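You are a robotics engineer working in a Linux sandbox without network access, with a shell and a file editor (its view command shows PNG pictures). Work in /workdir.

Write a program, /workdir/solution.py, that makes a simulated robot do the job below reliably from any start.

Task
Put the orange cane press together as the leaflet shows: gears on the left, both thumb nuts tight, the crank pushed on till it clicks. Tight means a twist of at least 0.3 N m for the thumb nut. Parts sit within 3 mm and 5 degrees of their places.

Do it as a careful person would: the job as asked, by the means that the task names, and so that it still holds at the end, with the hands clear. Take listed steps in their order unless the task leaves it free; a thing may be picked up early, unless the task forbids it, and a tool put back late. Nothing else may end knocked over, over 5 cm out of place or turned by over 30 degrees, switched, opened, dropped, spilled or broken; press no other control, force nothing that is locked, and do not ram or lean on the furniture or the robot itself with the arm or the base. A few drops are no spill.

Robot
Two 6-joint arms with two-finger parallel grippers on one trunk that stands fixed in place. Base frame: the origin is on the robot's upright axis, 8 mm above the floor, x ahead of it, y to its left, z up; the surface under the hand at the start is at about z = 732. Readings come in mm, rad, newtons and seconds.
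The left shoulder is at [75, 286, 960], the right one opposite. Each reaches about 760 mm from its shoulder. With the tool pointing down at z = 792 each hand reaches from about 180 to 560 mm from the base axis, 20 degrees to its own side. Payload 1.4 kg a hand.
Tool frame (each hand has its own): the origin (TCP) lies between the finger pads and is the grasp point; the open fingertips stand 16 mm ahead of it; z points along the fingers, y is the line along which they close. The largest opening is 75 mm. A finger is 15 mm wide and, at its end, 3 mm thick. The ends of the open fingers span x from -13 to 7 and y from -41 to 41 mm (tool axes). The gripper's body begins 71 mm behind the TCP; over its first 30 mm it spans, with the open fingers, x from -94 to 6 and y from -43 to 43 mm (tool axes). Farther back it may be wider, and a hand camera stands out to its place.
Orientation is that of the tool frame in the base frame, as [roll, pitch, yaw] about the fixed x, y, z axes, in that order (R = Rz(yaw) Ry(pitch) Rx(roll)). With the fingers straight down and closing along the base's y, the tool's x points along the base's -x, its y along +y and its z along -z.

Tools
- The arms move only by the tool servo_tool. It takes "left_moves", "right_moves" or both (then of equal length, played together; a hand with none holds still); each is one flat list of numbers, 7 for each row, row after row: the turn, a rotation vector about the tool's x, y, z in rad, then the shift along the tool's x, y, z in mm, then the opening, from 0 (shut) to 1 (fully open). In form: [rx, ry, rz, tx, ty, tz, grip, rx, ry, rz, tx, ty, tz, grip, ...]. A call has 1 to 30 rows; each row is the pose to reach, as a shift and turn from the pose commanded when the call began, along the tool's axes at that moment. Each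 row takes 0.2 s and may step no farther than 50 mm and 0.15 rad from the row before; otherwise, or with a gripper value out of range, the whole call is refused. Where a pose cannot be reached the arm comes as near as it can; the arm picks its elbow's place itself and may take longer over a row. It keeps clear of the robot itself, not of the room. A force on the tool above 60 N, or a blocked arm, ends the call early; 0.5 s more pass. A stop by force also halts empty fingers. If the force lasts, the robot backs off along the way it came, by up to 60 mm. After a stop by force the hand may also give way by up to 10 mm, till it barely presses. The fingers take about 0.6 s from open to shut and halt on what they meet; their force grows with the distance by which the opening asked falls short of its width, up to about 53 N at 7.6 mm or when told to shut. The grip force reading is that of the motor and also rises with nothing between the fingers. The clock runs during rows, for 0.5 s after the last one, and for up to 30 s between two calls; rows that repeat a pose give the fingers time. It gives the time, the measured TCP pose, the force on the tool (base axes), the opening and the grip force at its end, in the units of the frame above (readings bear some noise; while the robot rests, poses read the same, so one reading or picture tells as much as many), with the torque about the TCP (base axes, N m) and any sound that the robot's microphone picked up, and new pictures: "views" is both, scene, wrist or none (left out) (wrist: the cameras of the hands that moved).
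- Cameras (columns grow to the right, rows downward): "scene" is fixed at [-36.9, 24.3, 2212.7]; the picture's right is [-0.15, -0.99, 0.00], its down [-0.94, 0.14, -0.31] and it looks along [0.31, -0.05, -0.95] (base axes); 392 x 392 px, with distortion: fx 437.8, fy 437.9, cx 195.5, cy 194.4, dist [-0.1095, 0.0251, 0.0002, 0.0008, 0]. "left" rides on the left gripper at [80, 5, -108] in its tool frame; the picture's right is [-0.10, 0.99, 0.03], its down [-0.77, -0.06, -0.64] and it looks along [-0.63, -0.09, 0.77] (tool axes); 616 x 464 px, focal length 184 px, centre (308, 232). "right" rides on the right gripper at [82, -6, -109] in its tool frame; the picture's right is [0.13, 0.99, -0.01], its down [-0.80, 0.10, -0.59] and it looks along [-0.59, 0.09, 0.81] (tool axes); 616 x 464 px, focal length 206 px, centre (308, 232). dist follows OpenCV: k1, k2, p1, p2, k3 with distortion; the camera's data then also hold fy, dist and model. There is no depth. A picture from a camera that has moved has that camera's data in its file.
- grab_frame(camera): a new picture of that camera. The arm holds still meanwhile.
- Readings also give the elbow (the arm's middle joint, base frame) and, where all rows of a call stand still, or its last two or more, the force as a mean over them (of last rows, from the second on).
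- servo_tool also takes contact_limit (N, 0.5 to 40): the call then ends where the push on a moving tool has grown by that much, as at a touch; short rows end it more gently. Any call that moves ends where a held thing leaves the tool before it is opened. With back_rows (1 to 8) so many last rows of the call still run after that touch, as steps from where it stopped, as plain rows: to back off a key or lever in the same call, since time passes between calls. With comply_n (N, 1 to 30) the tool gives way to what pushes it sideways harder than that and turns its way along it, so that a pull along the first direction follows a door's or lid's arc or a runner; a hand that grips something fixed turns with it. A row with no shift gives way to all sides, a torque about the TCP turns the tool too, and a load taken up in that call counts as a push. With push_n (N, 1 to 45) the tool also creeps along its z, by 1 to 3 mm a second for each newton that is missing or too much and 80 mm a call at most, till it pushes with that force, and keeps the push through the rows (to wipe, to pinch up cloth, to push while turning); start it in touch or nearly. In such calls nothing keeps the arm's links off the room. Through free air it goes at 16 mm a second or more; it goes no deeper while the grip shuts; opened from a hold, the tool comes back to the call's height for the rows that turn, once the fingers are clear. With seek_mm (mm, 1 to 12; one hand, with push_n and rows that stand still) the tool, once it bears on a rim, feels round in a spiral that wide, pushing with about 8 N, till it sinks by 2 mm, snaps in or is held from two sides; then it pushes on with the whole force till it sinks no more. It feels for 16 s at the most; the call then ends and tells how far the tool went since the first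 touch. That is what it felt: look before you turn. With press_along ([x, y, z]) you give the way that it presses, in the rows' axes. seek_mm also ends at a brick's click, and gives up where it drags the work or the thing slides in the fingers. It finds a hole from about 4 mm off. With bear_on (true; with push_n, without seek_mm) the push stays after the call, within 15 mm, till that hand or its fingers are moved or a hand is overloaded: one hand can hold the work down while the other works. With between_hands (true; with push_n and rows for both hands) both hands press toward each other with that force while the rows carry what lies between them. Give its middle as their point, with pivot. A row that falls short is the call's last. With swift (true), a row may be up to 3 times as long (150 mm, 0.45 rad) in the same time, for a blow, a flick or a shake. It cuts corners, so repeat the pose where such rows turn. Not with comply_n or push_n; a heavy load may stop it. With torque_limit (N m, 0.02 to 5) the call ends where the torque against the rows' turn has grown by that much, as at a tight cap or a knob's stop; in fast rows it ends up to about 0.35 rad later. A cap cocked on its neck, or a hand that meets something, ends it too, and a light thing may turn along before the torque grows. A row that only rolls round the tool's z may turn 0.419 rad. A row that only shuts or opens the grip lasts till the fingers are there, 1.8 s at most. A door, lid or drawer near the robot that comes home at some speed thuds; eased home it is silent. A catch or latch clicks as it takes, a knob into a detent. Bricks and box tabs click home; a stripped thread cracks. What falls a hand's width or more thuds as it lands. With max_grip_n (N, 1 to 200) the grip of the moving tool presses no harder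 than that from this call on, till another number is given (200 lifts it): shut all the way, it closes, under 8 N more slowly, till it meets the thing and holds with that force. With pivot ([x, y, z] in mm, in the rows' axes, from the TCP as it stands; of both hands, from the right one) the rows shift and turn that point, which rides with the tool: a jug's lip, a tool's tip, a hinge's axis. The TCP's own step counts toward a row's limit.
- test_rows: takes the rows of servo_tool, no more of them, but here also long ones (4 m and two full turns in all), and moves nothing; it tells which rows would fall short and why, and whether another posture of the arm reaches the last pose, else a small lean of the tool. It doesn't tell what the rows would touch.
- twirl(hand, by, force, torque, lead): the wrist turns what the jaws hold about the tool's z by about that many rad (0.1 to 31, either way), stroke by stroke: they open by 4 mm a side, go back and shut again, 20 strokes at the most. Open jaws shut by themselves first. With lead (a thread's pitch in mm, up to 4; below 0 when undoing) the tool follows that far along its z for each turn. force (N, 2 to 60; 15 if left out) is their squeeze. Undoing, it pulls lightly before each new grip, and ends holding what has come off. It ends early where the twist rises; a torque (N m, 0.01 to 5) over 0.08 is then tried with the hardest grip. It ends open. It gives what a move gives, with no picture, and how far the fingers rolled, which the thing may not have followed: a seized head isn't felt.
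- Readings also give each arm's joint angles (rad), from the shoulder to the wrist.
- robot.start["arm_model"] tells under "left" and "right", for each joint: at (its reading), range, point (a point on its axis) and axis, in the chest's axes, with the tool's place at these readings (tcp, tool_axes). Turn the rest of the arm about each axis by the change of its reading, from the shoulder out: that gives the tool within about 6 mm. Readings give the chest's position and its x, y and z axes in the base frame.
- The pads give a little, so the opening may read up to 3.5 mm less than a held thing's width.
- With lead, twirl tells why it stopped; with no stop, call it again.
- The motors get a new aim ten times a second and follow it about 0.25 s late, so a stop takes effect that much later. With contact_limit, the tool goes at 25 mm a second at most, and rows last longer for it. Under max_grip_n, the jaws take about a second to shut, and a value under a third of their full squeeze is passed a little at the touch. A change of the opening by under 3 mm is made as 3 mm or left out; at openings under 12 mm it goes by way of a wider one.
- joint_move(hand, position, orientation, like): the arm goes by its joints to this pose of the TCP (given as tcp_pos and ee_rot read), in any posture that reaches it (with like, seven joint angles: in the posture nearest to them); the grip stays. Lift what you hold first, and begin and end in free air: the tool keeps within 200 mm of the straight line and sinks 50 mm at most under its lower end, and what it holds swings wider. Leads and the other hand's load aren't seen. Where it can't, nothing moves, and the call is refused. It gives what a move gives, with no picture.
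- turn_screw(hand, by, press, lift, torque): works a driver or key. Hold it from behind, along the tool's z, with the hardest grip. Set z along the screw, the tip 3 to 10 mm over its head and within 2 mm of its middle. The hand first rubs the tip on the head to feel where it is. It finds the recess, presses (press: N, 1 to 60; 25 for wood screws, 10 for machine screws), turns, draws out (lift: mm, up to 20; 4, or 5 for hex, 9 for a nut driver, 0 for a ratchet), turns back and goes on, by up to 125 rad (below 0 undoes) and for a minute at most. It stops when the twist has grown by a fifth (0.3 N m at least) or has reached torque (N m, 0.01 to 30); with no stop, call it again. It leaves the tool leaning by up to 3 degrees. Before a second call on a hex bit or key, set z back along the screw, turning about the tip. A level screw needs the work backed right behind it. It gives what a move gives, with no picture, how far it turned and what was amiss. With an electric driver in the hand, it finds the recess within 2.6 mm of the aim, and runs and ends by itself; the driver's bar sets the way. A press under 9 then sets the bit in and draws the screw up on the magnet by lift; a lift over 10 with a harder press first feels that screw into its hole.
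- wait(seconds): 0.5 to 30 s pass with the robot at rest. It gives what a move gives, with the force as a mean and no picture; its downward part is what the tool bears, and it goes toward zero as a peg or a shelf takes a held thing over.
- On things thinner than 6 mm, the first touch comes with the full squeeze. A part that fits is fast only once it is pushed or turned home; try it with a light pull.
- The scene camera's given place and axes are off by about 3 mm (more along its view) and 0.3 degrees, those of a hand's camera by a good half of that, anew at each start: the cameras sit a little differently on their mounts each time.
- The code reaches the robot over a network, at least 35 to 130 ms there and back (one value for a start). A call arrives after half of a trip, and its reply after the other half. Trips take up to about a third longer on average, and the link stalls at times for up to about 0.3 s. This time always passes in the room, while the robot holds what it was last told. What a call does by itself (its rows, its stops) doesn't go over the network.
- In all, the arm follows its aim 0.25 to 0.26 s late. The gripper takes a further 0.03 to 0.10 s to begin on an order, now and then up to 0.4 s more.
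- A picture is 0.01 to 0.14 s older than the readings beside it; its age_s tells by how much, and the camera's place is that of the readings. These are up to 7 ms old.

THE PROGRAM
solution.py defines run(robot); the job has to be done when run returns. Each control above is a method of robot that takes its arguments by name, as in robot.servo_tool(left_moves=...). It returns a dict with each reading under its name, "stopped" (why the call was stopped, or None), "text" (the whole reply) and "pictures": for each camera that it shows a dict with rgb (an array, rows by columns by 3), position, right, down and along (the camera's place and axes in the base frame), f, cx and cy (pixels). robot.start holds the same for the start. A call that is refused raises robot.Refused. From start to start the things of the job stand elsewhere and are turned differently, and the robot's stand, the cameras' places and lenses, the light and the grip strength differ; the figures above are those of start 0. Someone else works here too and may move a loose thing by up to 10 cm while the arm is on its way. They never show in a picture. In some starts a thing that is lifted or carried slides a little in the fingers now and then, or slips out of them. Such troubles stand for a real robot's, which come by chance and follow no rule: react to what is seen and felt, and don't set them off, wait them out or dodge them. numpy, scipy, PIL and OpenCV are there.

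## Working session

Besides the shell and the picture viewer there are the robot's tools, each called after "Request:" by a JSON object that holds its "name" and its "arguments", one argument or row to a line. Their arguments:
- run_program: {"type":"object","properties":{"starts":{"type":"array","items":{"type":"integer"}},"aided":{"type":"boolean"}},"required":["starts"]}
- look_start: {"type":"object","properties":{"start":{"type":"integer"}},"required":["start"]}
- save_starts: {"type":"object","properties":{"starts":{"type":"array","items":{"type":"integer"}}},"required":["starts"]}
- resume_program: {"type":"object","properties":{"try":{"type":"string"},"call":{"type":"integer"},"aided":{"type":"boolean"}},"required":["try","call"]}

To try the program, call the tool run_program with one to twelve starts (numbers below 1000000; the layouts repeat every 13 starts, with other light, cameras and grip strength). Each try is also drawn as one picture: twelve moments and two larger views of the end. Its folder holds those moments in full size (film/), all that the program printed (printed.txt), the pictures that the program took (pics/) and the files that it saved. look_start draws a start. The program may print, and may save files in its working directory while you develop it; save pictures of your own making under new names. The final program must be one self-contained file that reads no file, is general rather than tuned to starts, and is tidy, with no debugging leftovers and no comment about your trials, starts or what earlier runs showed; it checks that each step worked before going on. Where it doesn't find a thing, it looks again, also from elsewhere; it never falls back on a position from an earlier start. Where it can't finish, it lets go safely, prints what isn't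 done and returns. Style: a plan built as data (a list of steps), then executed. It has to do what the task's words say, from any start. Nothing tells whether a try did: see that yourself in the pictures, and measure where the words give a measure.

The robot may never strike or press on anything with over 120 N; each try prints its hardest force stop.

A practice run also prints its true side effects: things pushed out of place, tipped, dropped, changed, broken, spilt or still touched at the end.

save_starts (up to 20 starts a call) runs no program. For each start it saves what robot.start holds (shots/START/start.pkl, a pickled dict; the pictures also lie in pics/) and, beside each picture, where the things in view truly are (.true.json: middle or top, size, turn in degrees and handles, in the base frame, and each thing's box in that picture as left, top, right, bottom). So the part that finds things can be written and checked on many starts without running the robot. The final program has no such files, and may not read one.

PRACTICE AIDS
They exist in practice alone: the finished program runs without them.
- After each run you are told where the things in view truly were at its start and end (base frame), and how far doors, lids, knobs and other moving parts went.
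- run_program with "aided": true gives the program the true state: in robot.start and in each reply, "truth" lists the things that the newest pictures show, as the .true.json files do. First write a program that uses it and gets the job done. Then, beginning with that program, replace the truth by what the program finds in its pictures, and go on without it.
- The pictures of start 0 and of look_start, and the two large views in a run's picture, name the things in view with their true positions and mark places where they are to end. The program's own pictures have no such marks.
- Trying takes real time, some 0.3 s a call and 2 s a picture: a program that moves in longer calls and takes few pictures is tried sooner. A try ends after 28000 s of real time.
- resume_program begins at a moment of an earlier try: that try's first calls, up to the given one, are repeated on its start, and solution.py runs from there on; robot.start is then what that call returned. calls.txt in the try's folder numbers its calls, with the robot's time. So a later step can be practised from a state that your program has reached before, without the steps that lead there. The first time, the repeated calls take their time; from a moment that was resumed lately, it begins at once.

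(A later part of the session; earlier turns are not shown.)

```bash
cd /workdir && cat src/p5*.py src/p6*.py
```

```text
# ----------------------------------------------------------------------------------- the filter

class Unknown:
    """A vector or a pose that the filter estimates."""

    def __init__(self, value):
        self.value = np.array(value, float)
        self.size = 6 if self.value.ndim == 2 else len(self.value)

    def changed(self, by):
        return self.value @ twist(by) if self.value.ndim == 2 else self.value + by


def spread(*sigmas):
    return np.diag(np.square(np.hstack(sigmas), dtype=float))


def twist_spread(mm, rad, about=np.eye(4)):
    """Covariance of a twist whose standard deviations are given in the frame `about`."""
    R = about[:3, :3]
    carry = np.block([[R, np.cross(origin(about), R.T).T], [np.zeros((3, 3)), R]])
    return carry @ spread(np.ones(3) * mm, np.ones(3) * rad) @ carry.T


class Filter:
    """A Kalman filter over a changing set of unknowns."""

    def __init__(self):
        self.owners = []
        self.covariance = np.zeros((0, 0))

    def rows(self, unknown):
        return np.array([owner is unknown for owner in self.owners])

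    def add(self, value, covariance, like=None, likeness=0.0):
        """A new unknown; with `like`, it is that share of another one plus noise of the covariance."""
        unknown = Unknown(value)
        grow = np.eye(len(self.owners) + unknown.size, len(self.owners))
        if like is not None:
            grow[len(self.owners):, self.rows(like)] = likeness * np.eye(unknown.size)
        self.covariance = grow @ self.covariance @ grow.T
        self.owners += [unknown] * unknown.size
        self.loosen(unknown, covariance)
        return unknown

    def remove(self, unknown):
        kept = ~self.rows(unknown)
        self.covariance = self.covariance[np.ix_(kept, kept)]
        self.owners = [owner for owner in self.owners if owner is not unknown]

    def loosen(self, unknown, covariance):
        rows = self.rows(unknown)
        self.covariance[np.ix_(rows, rows)] += covariance

    def reset(self, unknown, value, covariance):
        rows = self.rows(unknown)
        unknown.value = value
        self.covariance[rows] = self.covariance[:, rows] = 0
        self.loosen(unknown, covariance)

    def state(self):
        return self.covariance.copy(), {unknown: unknown.value for unknown in self.owners}

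    def restore(self, state):
        self.covariance = state[0].copy()
        for unknown, value in state[1].items():
            unknown.value = value

    def slope(self, measure, unknowns):
        """How a measure changes with all that is estimated, given the unknowns it depends on."""
        level = measure()
        slope = np.zeros((len(level), len(self.owners)))
        for unknown in set(unknowns):
            value = unknown.value
            for column, step in zip(np.flatnonzero(self.rows(unknown)), 1e-5 * np.eye(unknown.size)):
                unknown.value = unknown.changed(step)
                slope[:, column] = (measure() - level) / 1e-5
                unknown.value = value
        return slope

    def learn(self, slope, prior, change, posterior):
        """Takes in that a measure with this prior covariance was found changed, with that posterior."""
        gain = self.covariance @ slope.T @ inv(prior)
        self.covariance -= gain @ (prior - posterior) @ gain.T
        self.covariance = (self.covariance + self.covariance.T) / 2
        for unknown in set(self.owners):
            unknown.value = unknown.changed((gain @ change)[self.rows(unknown)])


class Thing:
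    """A thing on its carrier: the table, the frame or a hand. It was last taken from `home` by `grip`."""

    def __init__(self, kind, carrier, place):
        self.kind, self.carrier, self.place = kind, carrier, place
        self.fitted, self.home, self.grip = False, None, None

    def pose(self):
        return self.carrier.pose() @ self.place.value

    def unknowns(self):
        return self.carrier.unknowns() + [self.place]


class Table:
    def __init__(self, belief):
        self.height = belief.add([738.0], spread(10))

    def pose(self):
        return shift(z=self.height.value[0])

    def unknowns(self):
        return [self.height]


def camera_pose(picture):
    T = shift(*picture["position"])
    u, _, vt = np.linalg.svd(np.array([picture["right"], picture["down"], picture["along"]]).T)
    T[:3, :3] = u @ vt
    return T


def gravity_load(q):
    """The joints' loads by the arm's own weight, in proportion."""
    slope = q[..., 1] + q[..., 2] - math.pi / 2
    wrist = 1.25 * np.cos(slope + q[..., 3]) * (0.074 + 0.06 * np.sin(q[..., 4]))
    elbow = wrist + 0.55 * np.cos(slope) + 0.135 * np.sin(slope)
    return np.stack(np.broadcast_arrays(0, elbow + 1.05 * np.sin(q[..., 1]), elbow, wrist, 0, 0), -1)


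class Arm:
    """Where an arm truly is, given its readings: the joints are off, sag, and the tool sits askew.

    What that leaves unexplained is `stray`; it holds near the pose of the last picture and fades with the way.
    """
    STRAY = twist_spread(1.0, 0.3 * DEG)

    def __init__(self, side, belief, reading, picture):
        self.side, self.belief, self.partner = side, belief, None
        self.take(reading)
        self.offsets = belief.add(np.zeros(6), spread([0.025] * 6))
        self.sag = belief.add(np.zeros(6), spread(0, 0.015, 0.015, 0.03, 0, 0))
        self.skew = belief.add(np.eye(4), twist_spread(2, 0.035))
        self.lens = lens = inv(forward(side, self.q)) @ camera_pose(picture)
        self.bracket = belief.add(lens, twist_spread(1.3, 0.2 * DEG))
        self.stray, self.stray_q, self.old_strays = belief.add(np.zeros(6), self.STRAY), self.q, []
        stalk_end = apply(lens, box(5, 5, (-18, -8)))
        self.camera_shape = dark_shape(8, apply(lens, box(13, 13, (-24, 1))), np.vstack([stalk_end, box((-20, -15), 5, (-123, -112))]))

    def take(self, reading):
        T = shift(*reading[self.side + "_tcp_pos"])
        T[:3, :3] = Rotation.from_euler("xyz", reading[self.side + "_ee_rot"]).as_matrix()
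        self.q = inverse(self.side, T)
        self.width = reading[self.side + "_gripper_width"]
        self.force = np.array(reading[self.side + "_wrist_force"])
        self.moment = np.array(reading[self.side + "_moment"])

    def likeness(self, q):
        return np.exp(-norm((q - self.stray_q) * (1, 1, 1, 0.5, 0.5, 0.3)) / 0.5)

    def true_joints(self, q):
        return q + self.offsets.value + self.sag.value * gravity_load(q)

    def tool_error(self, q):
        return self.skew.value @ twist(self.likeness(q)[..., None] * self.stray.value)

    def pose(self, q=None):
        q = self.q if q is None else q
        return forward(self.side, self.true_joints(q)) @ self.tool_error(q)

    def joints(self, T, rounds=3):
        """The readings at which the tool truly has the pose T."""
        q = inverse(self.side, T)
        for _ in range(rounds):
            q = inverse(self.side, T @ inv(self.tool_error(q))) + q - self.true_joints(q)
        return q

    def unknowns(self):
        return [self.offsets, self.sag, self.skew, self.stray]

    def bodies(self, q, width):
        tool = self.pose(q)
        return [(gripper_shape(round(width)), tool), (self.camera_shape, tool),
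                *zip(LINK_SHAPES, links(self.side, self.true_joints(q)))]

    def forget_views(self):
        while self.old_strays:
            self.belief.remove(self.old_strays.pop())

    def view(self, picture):
        """The view of a picture that this hand's camera has just taken."""
        self.q = inverse(self.side, camera_pose(picture) @ inv(self.lens))
        self.old_strays.append(self.stray)
        q, width, q_other, width_other = self.q, self.width, self.partner.q, self.partner.width
        likeness = min(self.likeness(q), 0.97)
        stray = self.belief.add(likeness * self.stray.value, (1 - likeness**2) * self.STRAY, self.stray, likeness)
        self.stray, self.stray_q = stray, q

        def tool():
            return forward(self.side, self.true_joints(q)) @ self.skew.value @ twist(stray.value)

        def blockers():
            others = [(*body, margin) for body, margin in zip(self.partner.bodies(q_other, width_other), (2, 8, 8, 8, 8))]
            return [(gripper_shape(round(width)), tool(), 1.5), (SHELF, np.eye(4), 5)] + others

        return View(picture, lambda: tool() @ self.bracket.value, self.unknowns() + [self.bracket], blockers)
# ------------------------------------------------------------------------------------ the world

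UNSEEN, LIKELY, SURE = -1.0, 0.36, 0.55
CELL = 4
AREA_X, AREA_Y = np.meshgrid(np.arange(120, 1040, CELL), np.arange(-700, 700, CELL), indexing="ij")
TABLE_MIDDLE = dark_shape(50, box((260, 760), 480, (-1, 0)))


def depth_in(region):
    """How far each cell lies inside the region."""
    return CELL * cv2.distanceTransform(region.astype(np.uint8), cv2.DIST_L2, 5)


def around(T, radius):
    return np.hypot(AREA_X - T[0, 3], AREA_Y - T[1, 3]) < radius


def stencil(points):
    """A filter that answers where the plan of these points is filled and its surroundings are not."""
    half = int(np.abs(points[:, :2]).max() / CELL) + 7
    cells = np.round(points[:, 1::-1] / CELL).astype(np.int32) + half
    filled = np.zeros((2 * half + 1,) * 2)
    filled[cells[:, 1], cells[:, 0]] = 1
    around = np.abs(depth_in(1 - cv2.fillConvexPoly(0 * filled, cv2.convexHull(cells), 1)) - 14) < 7
    return filled / filled.sum() - 0.8 * around / around.sum()


class World:
    """All that is known of the table, the things on it and the arms."""

    def __init__(self, belief, arms, scene_picture):
        self.belief, self.arms = belief, arms
        self.table = Table(belief)
        self.size = belief.add([1.0], spread(0.04))
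        self.scene_camera = belief.add(camera_pose(scene_picture), twist_spread((2.5, 2.5, 5), 0.3 * DEG))
        self.things, self.frame = [], None
        self.table_top, self.trust = np.ones(AREA_X.shape, np.uint8), np.ones(AREA_X.shape)

    @property
    def scale(self):
        return self.size.value[0]

    def sized(self, T, power=1):
        """A pose of the design at the size of this press."""
        return scaling(self.scale**power) @ T @ scaling(self.scale**-power)

    def resize(self, kind):
        return scaling(self.scale if kind.scaled else 1)

    def body(self, thing):
        return thing.pose() @ self.resize(thing.kind)

    def scene_view(self, picture):
        stances = [(arm, arm.q, arm.width) for arm in self.arms]

        def blockers():
            return [(SHELF, np.eye(4), 5)] + [(shape, T, 10) for arm, q, width in stances for shape, T in arm.bodies(q, width)]

        return self.coloured(View(picture, lambda: self.scene_camera.value, [self.scene_camera], blockers))

    def hand_view(self, arm, picture):
        return self.coloured(arm.view(picture))

    def coloured(self, view):
        view.learn_colours(view.cover([(TABLE_MIDDLE, self.table.pose())]) & self.open_pixels(view))
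        return view

    def open_pixels(self, view):
        """The pixels that neither the robot nor a known thing fills."""
        bodies = [body[:2] for body in view.blockers()] + [(thing.kind.bulk, self.body(thing)) for thing in self.things]
        return 1 - cv2.dilate(view.cover(bodies), np.ones((3, 3)))

    def blockers(self, view, subject):
        return view.blockers() + [(thing.kind.shape, self.body(thing), 0.3) for thing in self.things if thing is not subject]

    def observe(self, view, thing, least=LIKELY):
        """Fits a thing to a view and gives the fit's rating. Learns from the fit if it is at least that good."""
        def in_camera():
            return inv(view.pose()) @ thing.pose()

        shape, C, resize = thing.kind.shape, in_camera(), scaling(self.scale)
        bodies = [(blocker, inv(view.pose()) @ T, margin) for blocker, T, margin in self.blockers(view, thing)]
        outline = Outline(view, shape, C @ resize, bodies, 250)
        if outline.share(C @ resize) < 0.12:
            return UNSEEN
        slope = self.belief.slope(lambda: np.r_[untwist(inv(C) @ in_camera()), math.log(self.scale)],
                                  view.unknowns + thing.unknowns() + [self.size])
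        prior = slope @ self.belief.covariance @ slope.T + spread([0.1 + 0.15 / outline.pixels_per_mm] * 3,
                                                                  [0.15 / shape.radius] * 3, 0.3 / shape.radius / outline.pixels_per_mm)
        rough = search(lambda v, mm: outline.rate(C @ twist(v) @ resize, blur_for(mm * outline.pixels_per_mm)),
                       prior[:6, :6], shape.radius)
        edges = Outline(view, shape, C @ twist(rough) @ resize, bodies, 900).edges * np.array([self.scale] * 2 + [1] * 3)[:, None]
        if len(edges) < 12:
            return UNSEEN
        change, posterior = fit_edges(view, edges, C, np.r_[rough, 0], prior)
        fitted = C @ twist(change[:6]) @ scaling(self.scale * (1 + change[6]))
        outline = Outline(view, shape, fitted, bodies, 400)
        if change @ inv(prior) @ change > 60 or not outline.share(fitted):
            return 0.0
        rating = outline.verdict(fitted)
        if rating >= least:
            self.belief.learn(slope, prior, change, posterior)
        return rating

    def track(self, views, thing, slack):
        """Fits a thing that may have slid by some multiple of the slack; a larger one has to pay by a better rating."""
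        start, best, found = self.belief.state(), UNSEEN, None
        for multiple, price in ((1, 0.0), (6, 0.035), (18, 0.07)):
            if multiple < 10 or best < SURE:
                self.belief.restore(start)
                self.belief.loosen(thing.place, multiple**2 * slack)
                ratings = [self.observe(view, thing, 0.4) for view in views]
                rating = np.mean([rating for rating in ratings if rating > UNSEEN] or UNSEEN) - price
                if rating > best:
                    best, found = rating, self.belief.state() if max(ratings) >= 0.4 else None
        self.belief.restore(found or start)
        return found is not None

    def top_view(self, views, masks, colour, height):
        """How much the views agree that the colour is there, for each cell at a height over the table."""
        cells = np.dstack([AREA_X, AREA_Y, np.full(AREA_X.shape, height)])
        total, count = 0.0, 0.3
        for view, mask in zip(views, masks):
            points = apply(inv(view.pose()) @ self.table.pose(), cells)
            uv = view.project(points)
            seen = sample(mask, uv) * (points[..., 2] > 50)
            total += seen * (1 - view.colour("table", uv) if colour == "other" else 1 + view.colour(colour, uv)) / 2
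            count += seen
        return total / count

    def find_table_top(self, views):
        """The table top is the largest patch of its grey with the gaps closed; the leaflet hides a corner."""
        grey = self.top_view(views, [self.open_pixels(view) for view in views], "table", 0) > 0.45
        grey = cv2.morphologyEx(grey.astype(np.uint8), cv2.MORPH_OPEN, np.ones((7, 7)))
        _, patches, sizes, _ = cv2.connectedComponentsWithStats(grey)
        largest = (patches == 1 + sizes[1:, cv2.CC_STAT_AREA].argmax()).astype(np.uint8)
        hull = cv2.fillConvexPoly(0 * largest, cv2.convexHull(cv2.findNonZero(largest)), 1)
        self.table_top = (depth_in(depth_in(1 - largest) < 150) > 160) & hull
        self.discover(views, LEAFLET, (depth_in(1 - self.table_top) > 40) & (AREA_X > origin(self.frame.pose())[0]))

    def likely_places(self, views, masks, kind, region, rests):
        """(merit, pose) pairs at which the plan of a thing matches the top views, best first."""
        found = []
        for rest in map(self.sized, rests):
            shape, T = kind.shape, rest @ self.resize(kind)
            points, _, colours = shape.faces
            layers = [("other", shape.skin)] + [(name, points[colours == name]) for name in np.setdiff1d(colours, PLAIN)]
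            layers = [(name, apply(T, points)[apply(T, points)[:, 2] < 60]) for name, points in layers]
            tops = [self.top_view(views, masks, name, points[:, 2].mean()) for name, points in layers]
            for yaw in np.arange(0, max(kind.period, 0.1), 15 * DEG) - kind.period / 2:
                merit = region * np.mean([cv2.filter2D(top, -1, stencil(apply(turn("z", yaw), points)))
                                          for top, (_, points) in zip(tops, layers)], 0)
                for _ in range(3):
                    i = np.unravel_index(merit.argmax(), merit.shape)
                    found.append((merit[i], shift(AREA_X[i], AREA_Y[i]) @ turn("z", yaw) @ rest))
                    merit[around(shift(AREA_X[i], AREA_Y[i]), 30)] = 0
        found.sort(key=lambda pair: -pair[0])
        return [pair for pair in found[:24] if pair[0] > max(0.6 * found[0][0], 0.05)]

    def rater(self, views, masks, kind, T):
        """A function that rates twists of the pose T, about the table's axes, in all views."""
        shape, resize, seen = kind.shape, self.resize(kind), []
        for view, mask in zip(views, masks):
            to_camera = inv(view.pose()) @ self.table.pose()
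            middle = apply(to_camera @ T, [shape.centre])
            if middle[0, 2] > 50 and (shape.radius > 150 or view.contains(view.project(middle))[0]):
                outline = Outline(view, shape, to_camera @ T @ resize, (), 100, mask)
                seen.append((outline, to_camera @ shift(*origin(T)), min(1, 2 * outline.pixels_per_mm)))
        rest = shift(*-origin(T)) @ T @ resize
        whole = 0.3 + sum(weight * (0.25 + 0.75 * outline.share(C @ rest)) for outline, C, weight in seen)

        def rate(twists, mm):
            return sum((weight * outline.rate(C @ twist(twists) @ rest, blur_for(mm * outline.pixels_per_mm))
                        for outline, C, weight in seen), np.zeros(len(twists))) / whole

        return rate

    def best_place(self, views, kind, region, rests):
        """The rating and the pose of what looks most like a thing of this kind that isn't known yet."""
        masks = [self.open_pixels(view) for view in views]
        slack = 3 + 0.04 * kind.shape.radius
        best, place = -1, None
        for merit, T in self.likely_places(views, masks, kind, region, rests):
            T = displaced(T, search(self.rater(views, masks, kind, T), spread(slack, slack, 0, 0, 0, 0.1), kind.shape.radius, 60))
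            rating = merit / 2 + self.rater(views, masks, kind, T)(np.zeros((1, 6)), 0)[0]
            if rating > best:
                best, place = rating, T
        return best, place

    def discover(self, views, kind, region, rests=None):
        rating, place = self.best_place(views, kind, region, rests or kind.rests)
        if rating <= 0.2:
            return None
        self.things.append(Thing(kind, self.table, self.belief.add(place, self.lying(place))))
        return self.things[-1]

    def locate(self, view, thing, places, covariance):
        """Fits a thing to the view at each of these places and keeps the best one; the first is favoured."""
        def tried(place, least=np.inf):
            self.belief.reset(thing.place, place, covariance(place))
            return self.observe(view, thing, least)

        ratings = [tried(place) + 0.06 * (k == 0) for k, place in enumerate(places)]
        return tried(places[np.argmax(ratings) if max(ratings) >= LIKELY else 0], LIKELY)

    def confirm(self, view, thing):
        """Looks for a thing at its place and, if in doubt, around it. Gives the rating of the better find."""
        kind, old = thing.kind, thing.place.value
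        self.belief.loosen(thing.place, self.lying(old, 3, 0.08))
        rating = self.observe(view, thing, SURE)
        if rating >= SURE:
            return rating
        self.things.remove(thing)
        places = [self.best_place([view], kind, around(old, 130), [rest])[1] for rest in kind.rests + kind.falls]
        self.things.append(thing)
        return self.locate(view, thing, [old] + [place for place in places if place is not None], self.lying)

    def loose_things(self):
        return [thing for thing in self.things if thing.kind.grips and thing.carrier is self.table]

    def forget(self, thing):
        self.things.remove(thing)
        self.belief.remove(thing.place)

    def hand_over(self, thing, carrier, place, covariance):
        thing.carrier = carrier
        self.belief.reset(thing.place, place, covariance)

    def find(self, kind):
        return [thing for thing in self.things if thing.kind is kind]

    def find_rest(self, views):
        """The rollers hide most of their rest, so it is looked for beside each of them."""
        masks = [self.open_pixels(view) for view in views]
        places = [roller.place.value @ shift(side * REST_SPACING, 0, -roller.place.value[2, 3])
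                  for roller in self.find(GREEN) + self.find(BLUE) for side in (-1, 1)]
        if places:
            place = max(places, key=lambda T: self.rater(views, masks, REST, T)(np.zeros((1, 6)), 8)[0])
            self.things.append(Thing(REST, self.table, self.belief.add(place, self.lying(place))))

    @staticmethod
    def lying(T, mm=5.0, rad=0.12):
        """Covariance of a thing that lies on the table at about the pose T."""
        return twist_spread((mm, mm, 0.2 + 0.04 * T[2, 3]), (0.003, 0.003, rad), inv(T) @ shift(*origin(T)))
```

```bash
cd /workdir && cat src/p7*.py src/p8*.py
```

```text
# ------------------------------------------------------------------------------- moving a hand

FULL_OPENING = 75
LIGHT_TOUCH = 11
MOST_BEND = 0.475
LEVERS = np.array([450, 450, 350, 250, 200, 130])
STIFFNESS = 1000 * np.array([80, 80, 80, 10, 10, 10])
ROWS_LATE = np.array([0.3, 0.3, 0.3, 1, 1, 1])
USUAL_DRAG = DEG * np.array([[-0.45, -1.25, -0.9, -0.72, -0.6, -0.6], [0.36, 1.15, 1.1, 0.65, 0.52, 0.52]])
JOINT_SETS = np.array(list(itertools.product((0.0, 1.0), repeat=6)))[1:]


class Setback(Exception):
    """Something did not go as meant; the step goes on from how things are now."""


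def tolerance(x, y, z, degrees):
    return np.r_[x, y, z, np.ones(3) * degrees * DEG]


def paced(waypoints, mm):
    """Rows along joint waypoints that start and end gently, about `mm` apart."""
    q = np.array(waypoints)
    along = np.r_[0, np.cumsum(norm(np.diff(q, axis=0) * LEVERS))]
    at = along[-1] * (1 - np.cos(np.linspace(0, math.pi, math.ceil(along[-1] / mm) + 2)[1:])) / 2
    return np.stack([np.interp(at, along, joint) for joint in q.T], 1)


def subdivided(side, q, longest):
    """The rows after the first, cut up where they are more than so many plain rows long, and the pieces of each."""
    T = forward(side, q)
    steps = difference(T[1:], T[:-1])
    pieces = 1 + (np.maximum(norm(steps[:, :3]) / 45, norm(steps[:, 3:]) / 0.14) / longest).astype(int)
    return np.vstack([np.linspace(a, b, n + 1)[1:] for a, b, n in zip(q, q[1:], pieces)]), pieces


class Hand(Arm):
    """Drives an arm. A joint stirs only once its aim leads by its drag (backwards, forwards).

    That drag and the `weight` of the load, which hangs at `load_point` in the tool frame, are learnt.
    Tool poses that were `tried` in a step are shunned for the rest of it.
    """

    def __init__(self, robot, side, belief):
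        super().__init__(side, belief, robot.start, robot.start["pictures"][side])
        self.robot, self.aim, self.opening = robot, self.q, self.width
        self.drag, self.clicks = USUAL_DRAG.copy(), 0
        self.tried = []
        self.bear(0.0)

    def bear(self, weight, point=(0, 0, 0)):
        self.weight, self.weight_variance, self.load_point = weight, (0.5 * weight)**2, shift(*point)

    def picture(self):
        return self.robot.grab_frame(camera=self.side)["pictures"][self.side]

    def rest_here(self):
        """Sets the aim to where the arm is, so that it is known again."""
        self.aim = self.q
        T = forward(self.side, self.q)
        with contextlib.suppress(self.robot.Refused):
            self.take(self.robot.joint_move(hand=self.side, position=origin(T).tolist(),
                                            orientation=Rotation.from_matrix(T[:3, :3]).as_euler("xyz").tolist()))

    def play(self, aims, openings=None, **limits):
        """Plays rows of joint aims and openings in mm. Tells whether they ran through without meeting a limit."""
        aims = np.clip(aims, np.maximum(JOINT_LOW, (-9, -9, STRETCHED + 0.03, -9, -9, -9)), JOINT_HIGH)
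        aims, pieces = subdivided(self.side, np.vstack([self.aim, aims]), 1 if limits else 3)
        openings = np.repeat(np.clip(self.opening if openings is None else openings, 0 * pieces, FULL_OPENING), pieces)
        for first in range(0, len(aims), 30):
            chunk, grip = aims[first:first + 30], openings[first:first + 30]
            rows = untwist(inv(forward(self.side, self.aim)) @ forward(self.side, chunk))
            moves = np.c_[rows[:, 3:], rows[:, :3], grip / FULL_OPENING].ravel().tolist()
            reply = self.robot.servo_tool(**{self.side + "_moves": moves}, **(limits or {"swift": True}))
            self.take(reply)
            self.aim, self.opening = chunk[-1], grip[-1]
            self.clicks += bool(re.search("heard.*(snap|click)", reply["text"]))
            if reply["stopped"] or "out of reach" in reply["text"]:
                self.partner.take(reply)
                self.partner.rest_here()
                self.rest_here()
                if limits:
                    return False
                raise Setback(f"the {self.side} arm stopped short: {reply['stopped'] or 'out of reach'}")
        return True

    def bend(self, q, force, point):
        """The lead of the aims at which a point that rides with the tool exerts a force."""
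        return force @ jacobian(self.side, q, point)[:3] / STIFFNESS

    def band(self, q):
        """The leads between which the joints stick. Their drag grows as the arm reaches out."""
        growth = 1 + np.array([0, 0.5, 0.3, 0.45, 0, 0]) * (gravity_load(q)[1] - 0.95)
        return self.drag * growth + self.bend(q, self.weight * Z, self.load_point)

    def lead(self, q, direction=0.0):
        """How far the aims should lead for joints that move this way (-1 to 1)."""
        back, forth = self.band(q)
        return (back + forth) / 2 + 0.46 * (forth - back) * direction

    def grip(self, opening):
        self.play([self.q + self.lead(self.q)] * 3, opening)

    def release(self, spare):
        """Opens the fingers by that much, and takes the aims back just as the load goes."""
        laden = self.q + self.lead(self.q)
        self.bear(0.0)
        self.play([laden] + [self.q + self.lead(self.q)] * 3, self.width + spare)

    def aims(self, path):
        steps = np.diff([self.q, *path, path[-1]], axis=0)
        leads = [self.lead(q, np.tanh(step / (0.005 * DEG))) for q, step in zip(path, steps)]
        return path + leads + ROWS_LATE * np.vstack([(steps[:-2] + steps[1:-1]) / 2, np.zeros(6)])

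    def glide(self, waypoints, mm=35, opening=None):
        self.play(self.aims(paced([self.q, *waypoints], mm)), opening)

    def weigh(self, before):
        """Learns the weight of the load from how the joints trail after a move through free air."""
        moved = np.abs(self.q - before) > DEG
        surplus = (self.aim - self.q - self.lead(self.q, 1.08 * np.sign(self.q - before)))[moved]
        slope = self.bend(self.q, Z, self.load_point)[moved]
        self.weight_variance /= 1 + self.weight_variance * slope @ slope / (0.3 * DEG)**2
        self.weight += self.weight_variance * slope @ surplus / (0.3 * DEG)**2

    def line(self, *poses):
        """Joint waypoints for straight ways between tool poses."""
        return list(self.joints(np.vstack([between(A, B, 8) for A, B in zip(poses, poses[1:])])))

    def slide(self, *poses, mm=12):
        self.glide(self.line(self.pose(), *poses), mm)

    def feel(self, poses):
        """Follows tool poses row by row, but stops at a light touch."""
        return self.play(self.aims(self.joints(np.array(poses))), contact_limit=LIGHT_TOUCH)

    def rub(self, poses, press, **limits):
        """Follows tool poses while the fingertips press down."""
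        path = self.joints(np.vstack([poses, poses[-1:]]))
        return self.play(self.aims(path) + [self.bend(q, -press * Z, shift(z=PAD)) for q in path], **limits)

    def push(self, force, point):
        """Exerts a force, and no torque, at a point that rides with the tool."""
        way = np.linalg.solve(jacobian(self.side, self.q, point), np.r_[force, 0, 0, 0])
        bend = self.bend(self.q, force, point)
        self.play([self.q + self.lead(self.q, np.tanh(600 * way)) + bend / max(1, np.abs(bend).max() / MOST_BEND)] * 3)

    def arc(self, direction, point):
        """The one of the two shoulder joints that moves a point most nearly this way, as joint turns and way for each mm."""
        motion = jacobian(self.side, self.q, point)[:3, :2].T
        joint = np.abs(unit(motion) @ direction).argmax()
        return np.eye(6)[joint] / (motion[joint] @ direction), motion[joint] / (motion[joint] @ direction)

    def swing(self, turns):
        """Turns joints slowly while the others stick, which is the truest move the arm can make."""
        return self.play(self.aims(np.linspace(self.q, self.q + turns, 9)[1:]), contact_limit=LIGHT_TOUCH)

    def pulse(self, turns):
        """Turns some joints a little by a short push past their drag."""
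        q, direction = self.q, np.sign(turns)
        which, yielding = ((direction > 0).astype(int), np.arange(6)), np.array([0.6, 1.3, 1.2, 0.8, 0.5, 0.5])
        push = q + np.where(direction, self.band(q)[which] + turns / yielding, self.lead(q))
        self.play([push, push, q + turns + self.lead(q)])
        gone = (self.q - q) * direction
        missing = (np.abs(turns) - gone) / yielding * np.where(gone > 0.04 * DEG, 0.6, 1.0)
        self.drag[which] += direction * np.clip(missing, -0.4 * DEG, 0.3 * DEG)

    def settle(self, goal, within, point=np.eye(4), axes=np.eye(4), tries=8):
        """Brings a frame that rides with the tool to a goal, within a tolerance along the given axes."""
        weigh, drag = np.kron(np.eye(2), inv(axes[:3, :3])) / within[:, None], self.drag.copy()
        for left in range(tries, -1, -1):
            error = weigh @ difference(goal, self.pose() @ point)
            miss = np.abs(error).max()
            if miss < 1 or not left:
                self.drag = self.drag if miss < 2 else (self.drag + 2 * drag) / 3
                return miss
            J = weigh @ jacobian(self.side, self.q, point)
            used = J.T * JOINT_SETS[:, :, None]
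            turns = np.linalg.solve(used @ used.swapaxes(1, 2) + spread(0.15 * norm(J.T)), used @ error[:, None])[..., 0]
            scatter = JOINT_SETS * norm(J.T) * np.hypot(DEG * np.array([0.05, 0.08, 0.08, 0.06, 0.05, 0.05]), 0.15 * turns)
            self.pulse(np.clip(turns[np.hypot(norm(turns @ J.T - error), norm(scatter)).argmin()], -2 * DEG, 2 * DEG))
# ------------------------------------------------------------------------------------- planning

FAR = 25
HAND_OVER_COST = 4.0
STROKE_STEP = 7.5 * DEG
PARKED = (-70, 290, 1040, 15)


def stance(side, inwards, radius, height, tilt):
    """Joint angles for a tool place that is given round the arm's own base, in degrees and mm."""
    azimuth = SIDES[side] * inwards * DEG
    x, y, _ = arm_base(side) + radius * turn("z", azimuth)[:3, 0]
    return inverse(side, tool_pose((x, y, height), azimuth, tilt * DEG))


def gap(a, A, b, B):
    """The clearance between two shapes at their poses, up to FAR."""
    least = FAR
    for shape, other, T in ((a, b, inv(B) @ A), (b, a, inv(A) @ B)):
        points = apply(T, shape.skin)
        points = points[((points > other.low - FAR) & (points < other.high + FAR)).all(1)]
        if len(points):
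            least = min(least, other.distance(points).min())
    return least


def cheapest(costs, toll, patience=40, best=np.inf):
    """The least sum of cost and toll below `best`, and its index. Tolls are never negative and dear to work out."""
    choice = None
    for flat in np.argsort(costs, axis=None)[:patience]:
        index = np.unravel_index(flat, costs.shape)
        if costs[index] >= best:
            break
        total = costs[index] + toll(*index)
        if total < best:
            best, choice = total, index
    return best, choice


def raised(T, way):
    return shift(*np.moveaxis(way, -1, 0)) @ T


def way_out(tool, length=60):
    """The way by which a tool leaves a thing on the table: half upwards, half backwards."""
    return length * unit(Z - tool[..., :3, 2])


class Room:
    """What an arm has to keep clear of while the other one is parked, or at the postures `beside` it."""

    def __init__(self, world, hand, ignored=None, beside=None):
        self.hand, self.floor, self.tolls = hand, origin(world.table.pose())[2], {}
        self.load = [(thing.kind.bulk, inv(hand.pose()) @ world.body(thing)) for thing in world.things if thing.carrier is hand]
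        self.obstacles = [(SHELF, np.eye(4))] + [(thing.kind.bulk, world.body(thing)) for thing in world.things
                                                 if thing.carrier is not hand and thing is not ignored]
        self.obstacles += [body for q in beside or [stance(hand.partner.side, *PARKED)] for body in hand.partner.bodies(q, FULL_OPENING)]
        corners = [apply(T, shape.corners) for shape, T in self.obstacles]
        self.low, self.high = np.array([c.min(0) for c in corners]), np.array([c.max(0) for c in corners])

    def clearance(self, bodies):
        """The least gap between these bodies and any obstacle, and their height over the table."""
        least, lowest = FAR, np.inf
        for shape, T in bodies:
            corners = apply(T, shape.corners)
            lowest = min(lowest, corners[:, 2].min())
            for i in np.flatnonzero(((corners.max(0) > self.low - FAR) & (corners.min(0) < self.high + FAR)).all(1)):
                if least > 0:
                    least = min(least, gap(shape, T, *self.obstacles[i]))
        return least, lowest - self.floor

    def strain(self, tools, ways):
        """The cost of standing at these tool poses and at the ends of their ways; infinite out of reach."""
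        hand, ways = self.hand, np.broadcast_to(ways, origin(tools).shape)
        cost = np.full(tools.shape[:-2], np.inf)
        lens = origin(tools @ hand.bracket.value)
        able = (tools[..., 2, 2] < -0.3) & (lens[..., 2] > self.floor + 22) & (norm(origin(tools) - arm_base(hand.side)) < 770)
        if able.any():
            spare = np.minimum(*(leeway(hand.joints(T, 1)) for T in (tools[able], raised(tools[able], ways[able]))))
            cost[able] = np.where(spare > 0.035, 0.06 / spare, np.inf) + 14 * (1 + tools[able][:, 2, 2])**2
            for T in hand.tried:
                cost[able] += 3 * np.exp(-np.square((tools[able] - T) / (0.6, 0.6, 0.6, 50)).sum((1, 2)))
        return cost

    def crowding(self, tool, way, opening):
        """The cost of how close the arm comes to things on a straight way; infinite if it touches."""
        key = np.r_[tool[:3, :3].ravel() * 50, origin(tool), way, opening].round().astype(int).tobytes()
        if key not in self.tolls:
            least = FAR
            for q in self.hand.joints(raised(tool, way * np.linspace(0, 1, 2 + int(norm(way) / 25))[:, None])):
                if least > 1:
                    clear, height = self.clearance(self.hand.bodies(q, opening))
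                    least = min(least, clear, 4 * height)
            self.tolls[key] = 8 / min(least, 12) - 8 / 12 if least > 1 else np.inf
        return self.tolls[key]

    def freedom(self, q, opening):
        tool = self.hand.pose(q)
        clear, height = self.clearance(self.hand.bodies(q, opening) + [(shape, tool @ T) for shape, T in self.load])
        return min(clear, height / 3)

    def escapes(self, q):
        """Postures above or behind q, for a route to pass."""
        T = forward(self.hand.side, q)
        near = [q] + [inverse(self.hand.side, raised(T, way)) for way in (50 * Z, 110 * Z, -60 * T[:3, 2], -130 * T[:3, 2])]
        found = np.array([p - (0, lift, 0, 0, 0, 0) for p in near for lift in (0, 0.12, 0.3, 0.55)])[1:]
        return found[leeway(found) > 0.02]

    def route(self, goal, opening):
        """Joint waypoints from where the arm is to the goal, clear of everything."""
        ends = np.array([self.hand.q, goal])
        nodes = np.vstack([ends, *map(self.escapes, ends)])
        at_ends = np.array([self.freedom(q, opening) for q in ends])

        def passable(q):
            allowed = (np.minimum(at_ends - 1.5, 0.7 * at_ends) + 0.1 * norm((q - ends) * LEVERS)).min()
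            return self.freedom(q, opening) > min(allowed, FAR - 3)

        nodes = nodes[[passable(q) for q in nodes]]
        lengths = norm((nodes[:, None] - nodes) * LEVERS) + 20
        tested = set()
        while True:
            total, before = dijkstra(lengths, indices=1, return_predecessors=True)
            if np.isinf(total[0]):
                raise Setback("there is no clear way for the arm")
            way = [0]
            while way[-1] != 1:
                a, b = way[-1], before[way[-1]]
                if (a, b) not in tested and not all(map(passable, np.linspace(nodes[a], nodes[b], 2 + int(lengths[a, b] / 22))[1:-1])):
                    lengths[a, b] = lengths[b, a] = np.inf
                    break
                tested.add((a, b))
                way.append(b)
            else:
                return nodes[way[1:]]


def insight(shape, eye, bodies):
    """How sharply the edges seen from an eye fix the pose of a shape. Eye and bodies are given in its frame."""
    edges = shape.edges_seen(eye, 100)
    edges = edges[in_sight(eye, edges[:, 0], bodies)]
    rays = edges[:, 0] - eye
    across = np.cross(rays, edges[:, 1])
    slope = np.c_[unit(across), np.cross(edges[:, 0] - shape.centre, unit(across)) / shape.radius]
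    return slope.T * (5e6 * edges[:, 4, 2] * norm(across) / norm(rays)**4) @ slope


def best_view(world, hand, thing, beside=None):
    """The tool pose from which a hand's camera adds most to what the other hand's camera sees of a thing."""
    room, shape, body = Room(world, hand, beside=beside), thing.kind.shape, world.body(thing)
    middle = apply(body, [shape.centre])[0]
    bearing = math.atan2(*(middle - arm_base(hand.side))[1::-1])
    aside, above, far = grid(np.arange(-100, 101, 20) * DEG, np.array([8, 25, 45, 65]) * DEG, (130, 170, 220, 290, 380))
    eyes = middle + origin(turn("z", bearing + aside) @ turn("y", above) @ shift(-far))
    aside, tilt, roll = grid((-0.5, 0, 0.5), (0.1, 0.45, 0.8), np.arange(-1.5, 1.6, 0.5))
    attitudes = tool_pose((0, 0, 0), bearing + aside, tilt, roll)
    tools = raised(attitudes, eyes[:, None] - origin(attitudes @ hand.lens))
    middles = apply(inv(tools), [middle]).reshape(-1, 3)
    framed = (unit(apply(inv(hand.lens), middles))[:, 2] > 0.8) & ~gripper_shape(FULL_OPENING).hides(origin(hand.lens), middles, 15)
    costs = np.where(framed.reshape(len(eyes), -1), room.strain(tools, 0 * Z) / 3, np.inf)
    others = [(other.kind.shape, world.body(other)) for other in world.things if other is not thing]
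    others = [(other, inv(body) @ T, 0.5) for other, T in others + hand.partner.bodies(hand.partner.q, hand.partner.width) * bool(beside)]
    known = np.eye(6) / 25 + 0.2 * bool(beside) * insight(shape, origin(inv(body) @ hand.partner.pose() @ hand.partner.lens), ())
    for i in np.flatnonzero(np.isfinite(costs.min(1))):
        costs[i] += 3 * math.log(np.trace(inv(known + insight(shape, apply(inv(body), eyes[i:i + 1])[0], others))))
    _, choice = cheapest(costs, lambda *i: np.inf if room.freedom(hand.joints(tools[i]), FULL_OPENING) < FAR - 1 else 0, 2000)
    if choice is None:
        raise Setback(f"the {thing.kind.name} cannot be looked at")
    return tools[choice]


def best_stroke(world, seat, nut):
    """The hand and its tool poses, in the frame of a nut's seat, for the easiest clockwise stroke about the stud."""
    holds = world.sized(np.array([T for T, _, _ in grips((0, 0, 13), ALONG_Y, NUT_WIDTH)]))
    tools = turn("z", -STROKE_STEP * np.arange(72)) @ holds[:, None]
    rooms = [Room(world, hand, nut) for hand in world.arms]
    strains = np.array([room.strain(seat @ tools, 14 * Z) for room in rooms])
    counts = np.arange(5, 26, 4)
    costs = np.array([[strains[..., first:first + count].mean(-1) + 60 / count for first in range(48)] for count in counts])

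    def toll(length, first, h, hold):
        return max(rooms[h].crowding(seat @ tool, 0 * Z, NUT_WIDTH + 16) for tool in tools[hold, first:first + counts[length]:2]) / 2

    _, choice = cheapest(costs, toll, 1500)
    if choice is None:
        raise Setback("the nut cannot be turned")
    length, first, h, hold = choice
    return world.arms[h], tools[hold, first:first + counts[length]]


def best_pull(world, thing):
    """The hand, the tool pose with its shut fingertips on the thing, and the way by which to drag the thing nearer."""
    body, shape = world.body(thing), thing.kind.shape
    rooms = [Room(world, hand, thing) for hand in world.arms]
    middle = apply(body, [shape.centre])[0]
    points = apply(body, shape.faces[0][shape.faces[1] @ body[2, :3] > 0.7])
    which, tilt, roll = grid(np.arange(len(points)), np.arange(20, 70, 8) * DEG, np.arange(-90, 91, 45) * DEG)
    tools, ways, costs = [], [], []
    for room in rooms:
        bearing = math.atan2(*(middle - arm_base(room.hand.side))[1::-1])
        aside, length = grid(np.arange(-60, 61, 15) * DEG, (40, 60, 80))
        pulls = -length[:, None] * turn("z", bearing + aside)[:, :3, 0]
        clear = [min(room.clearance([(thing.kind.bulk, raised(body, pull * part))])[0] for part in (0.5, 1)) for pull in pulls]
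        gains = length * np.cos(aside) + 3 * np.array(clear)
        tools.append(tool_pose(points[which].T, bearing, tilt, roll) @ shift(z=-2 * PAD))
        ways.append(pulls[gains.argmax()])
        costs.append(room.strain(tools[-1], 40 * Z) + 6 * (norm(points[which] - middle) / shape.radius)**2 - gains.max() / 20)

    def toll(h, i):
        if gap(gripper_shape(0), raised(tools[h][i], 7 * Z), shape, body) < 2:
            return np.inf
        return rooms[h].crowding(tools[h][i], ways[h], 0)

    _, choice = cheapest(np.array(costs), toll, 600)
    if choice is None:
        raise Setback(f"the {thing.kind.name} is out of reach")
    return world.arms[choice[0]], tools[choice[0]][choice[1]], ways[choice[0]]


class Planner:
    """Chooses hands, grips and, where need be, places to set a thing down on its way to a step's seat."""

    def __init__(self, world, step):
        self.world, self.step = world, step
        poses, widths, self.grip_costs = map(np.array, zip(*step.kind.grips))
        self.grips, self.widths = world.sized(poses), widths * world.scale
        self.seat_costs = None

    def seats(self):
        """Poses at which the thing may be let go, the ways out from them, and what each costs."""
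        step, frame = self.step, self.world.frame.pose()
        ways = (step.entry + step.hover - step.drops)[:, None] * self.world.scale * (frame[:3, :3] @ step.direction)
        return frame @ self.world.sized(step.releases), ways, step.drops / 20

    def best_seat(self, room, grip, width):
        poses, ways, costs = self.seats()
        tools = poses @ grip
        cost, choice = cheapest(costs + room.strain(tools, ways), lambda i: room.crowding(tools[i], ways[i], width + 6))
        return cost, choice

    def spots(self, thing):
        """Poses on bare table in front of the robot, and what each costs."""
        world, kind = self.world, thing.kind
        bare = world.table_top & (world.trust == 1)
        for other in world.things:
            if other is not thing:
                plan = (apply(world.body(other), other.kind.bulk.corners)[:, 1::-1] - (AREA_Y[0, 0], AREA_X[0, 0])) / CELL
                cv2.fillConvexPoly(bare, cv2.convexHull(plan.round().astype(np.int32)), 0)
        spare = depth_in(bare) - kind.shape.radius
        costs = np.where((spare > 8) & (AREA_X > 270) & (AREA_X < 620) & (np.abs(AREA_Y) < 450), 25 / np.clip(spare, 1, 70), np.inf)
        costs += np.hypot(AREA_X - 380, AREA_Y / 2) / 400
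        rests = kind.falls if kind in (GREEN, BLUE) else kind.rests
        yaws = turn("z", np.arange(0, 2 * math.pi, 30 * DEG))
        poses, prices = [], []
        while np.isfinite(costs.min()) and len(poses) < 30 * len(rests):
            i = np.unravel_index(costs.argmin(), costs.shape)
            for rest in map(world.sized, rests):
                middle = apply(rest, [kind.shape.centre])[0]
                poses.append(world.table.pose() @ shift(AREA_X[i], AREA_Y[i]) @ yaws @ shift(*-middle[:2]) @ rest)
                prices.append([costs[i]] * len(yaws))
            costs[around(shift(AREA_X[i], AREA_Y[i]), 60)] = np.inf
        return np.reshape(poses, (-1, 4, 4)), np.ravel(prices)

    def prospects(self, thing):
        """What it will cost to finish from each hand's grips, and from each spot on the table by each of them."""
        rooms = [Room(self.world, hand, thing) for hand in self.world.arms]
        if self.seat_costs is None:
            self.seat_costs = np.array([[self.best_seat(room, *grip)[0] for grip in zip(self.grips, self.widths)] for room in rooms])
        spots, prices = self.spots(thing)
        tools = spots[:, None] @ self.grips
        strains = np.array([room.strain(tools, 45 * Z) for room in rooms])
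        held = self.seat_costs
        for _ in range(3):
            lying = (prices + HAND_OVER_COST)[:, None] + strains + (self.grip_costs + held)[:, None]
            held = np.minimum(self.seat_costs, (strains + lying.min((0, 2))[:, None]).min(1, initial=np.inf))
        return held, spots, lying

    def cheapest_pick(self, costs, pose, rooms, patience):
        tools = pose @ self.grips
        return cheapest(costs, lambda h, g: rooms[h].crowding(tools[g], way_out(tools[g]), self.opening(g)), patience)

    def opening(self, grip):
        return min(self.widths[grip] + 18, FULL_OPENING)

    def best_grip(self, thing, favourites=()):
        """The hand, the grip and its width by which to pick the thing up, or None."""
        rooms = [Room(self.world, hand) for hand in self.world.arms]
        tools = thing.pose() @ self.grips
        strains = [room.strain(tools, way_out(tools)) + (room.hand not in favourites) / 2 for room in rooms]
        _, choice = self.cheapest_pick(self.prospects(thing)[0] + self.grip_costs + strains, thing.pose(), rooms, 300)
        return choice and (self.world.arms[choice[0]], self.grips[choice[1]], self.widths[choice[1]])

    def best_place(self, thing):
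        """Where the hand that holds the thing should put it: the number of a release, or else a pose on the table."""
        hand, grip = thing.carrier, inv(thing.place.value)
        room = Room(self.world, hand)
        seat_cost, seat = self.best_seat(room, grip, hand.width)
        _, spots, lying = self.prospects(thing)
        tools = spots @ grip
        rooms, hoped = [Room(self.world, arm, thing) for arm in self.world.arms], np.minimum(lying.min((0, 2)), 99)

        def toll(i):
            crowding = room.crowding(tools[i], way_out(tools[i]), hand.width + 18)
            return crowding if np.isinf(crowding) else crowding + min(self.cheapest_pick(lying[:, i], spots[i], rooms, 12)[0], 99) - hoped[i]

        _, choice = cheapest(hoped + room.strain(tools, 45 * Z), toll, 150, seat_cost - 2)
        if seat is None and choice is None:
            raise Setback(f"there is no place to put the {thing.kind.name}")
        if choice is not None:
            return None, spots[choice]
        self.seat_costs = None
        return seat[0], None
```

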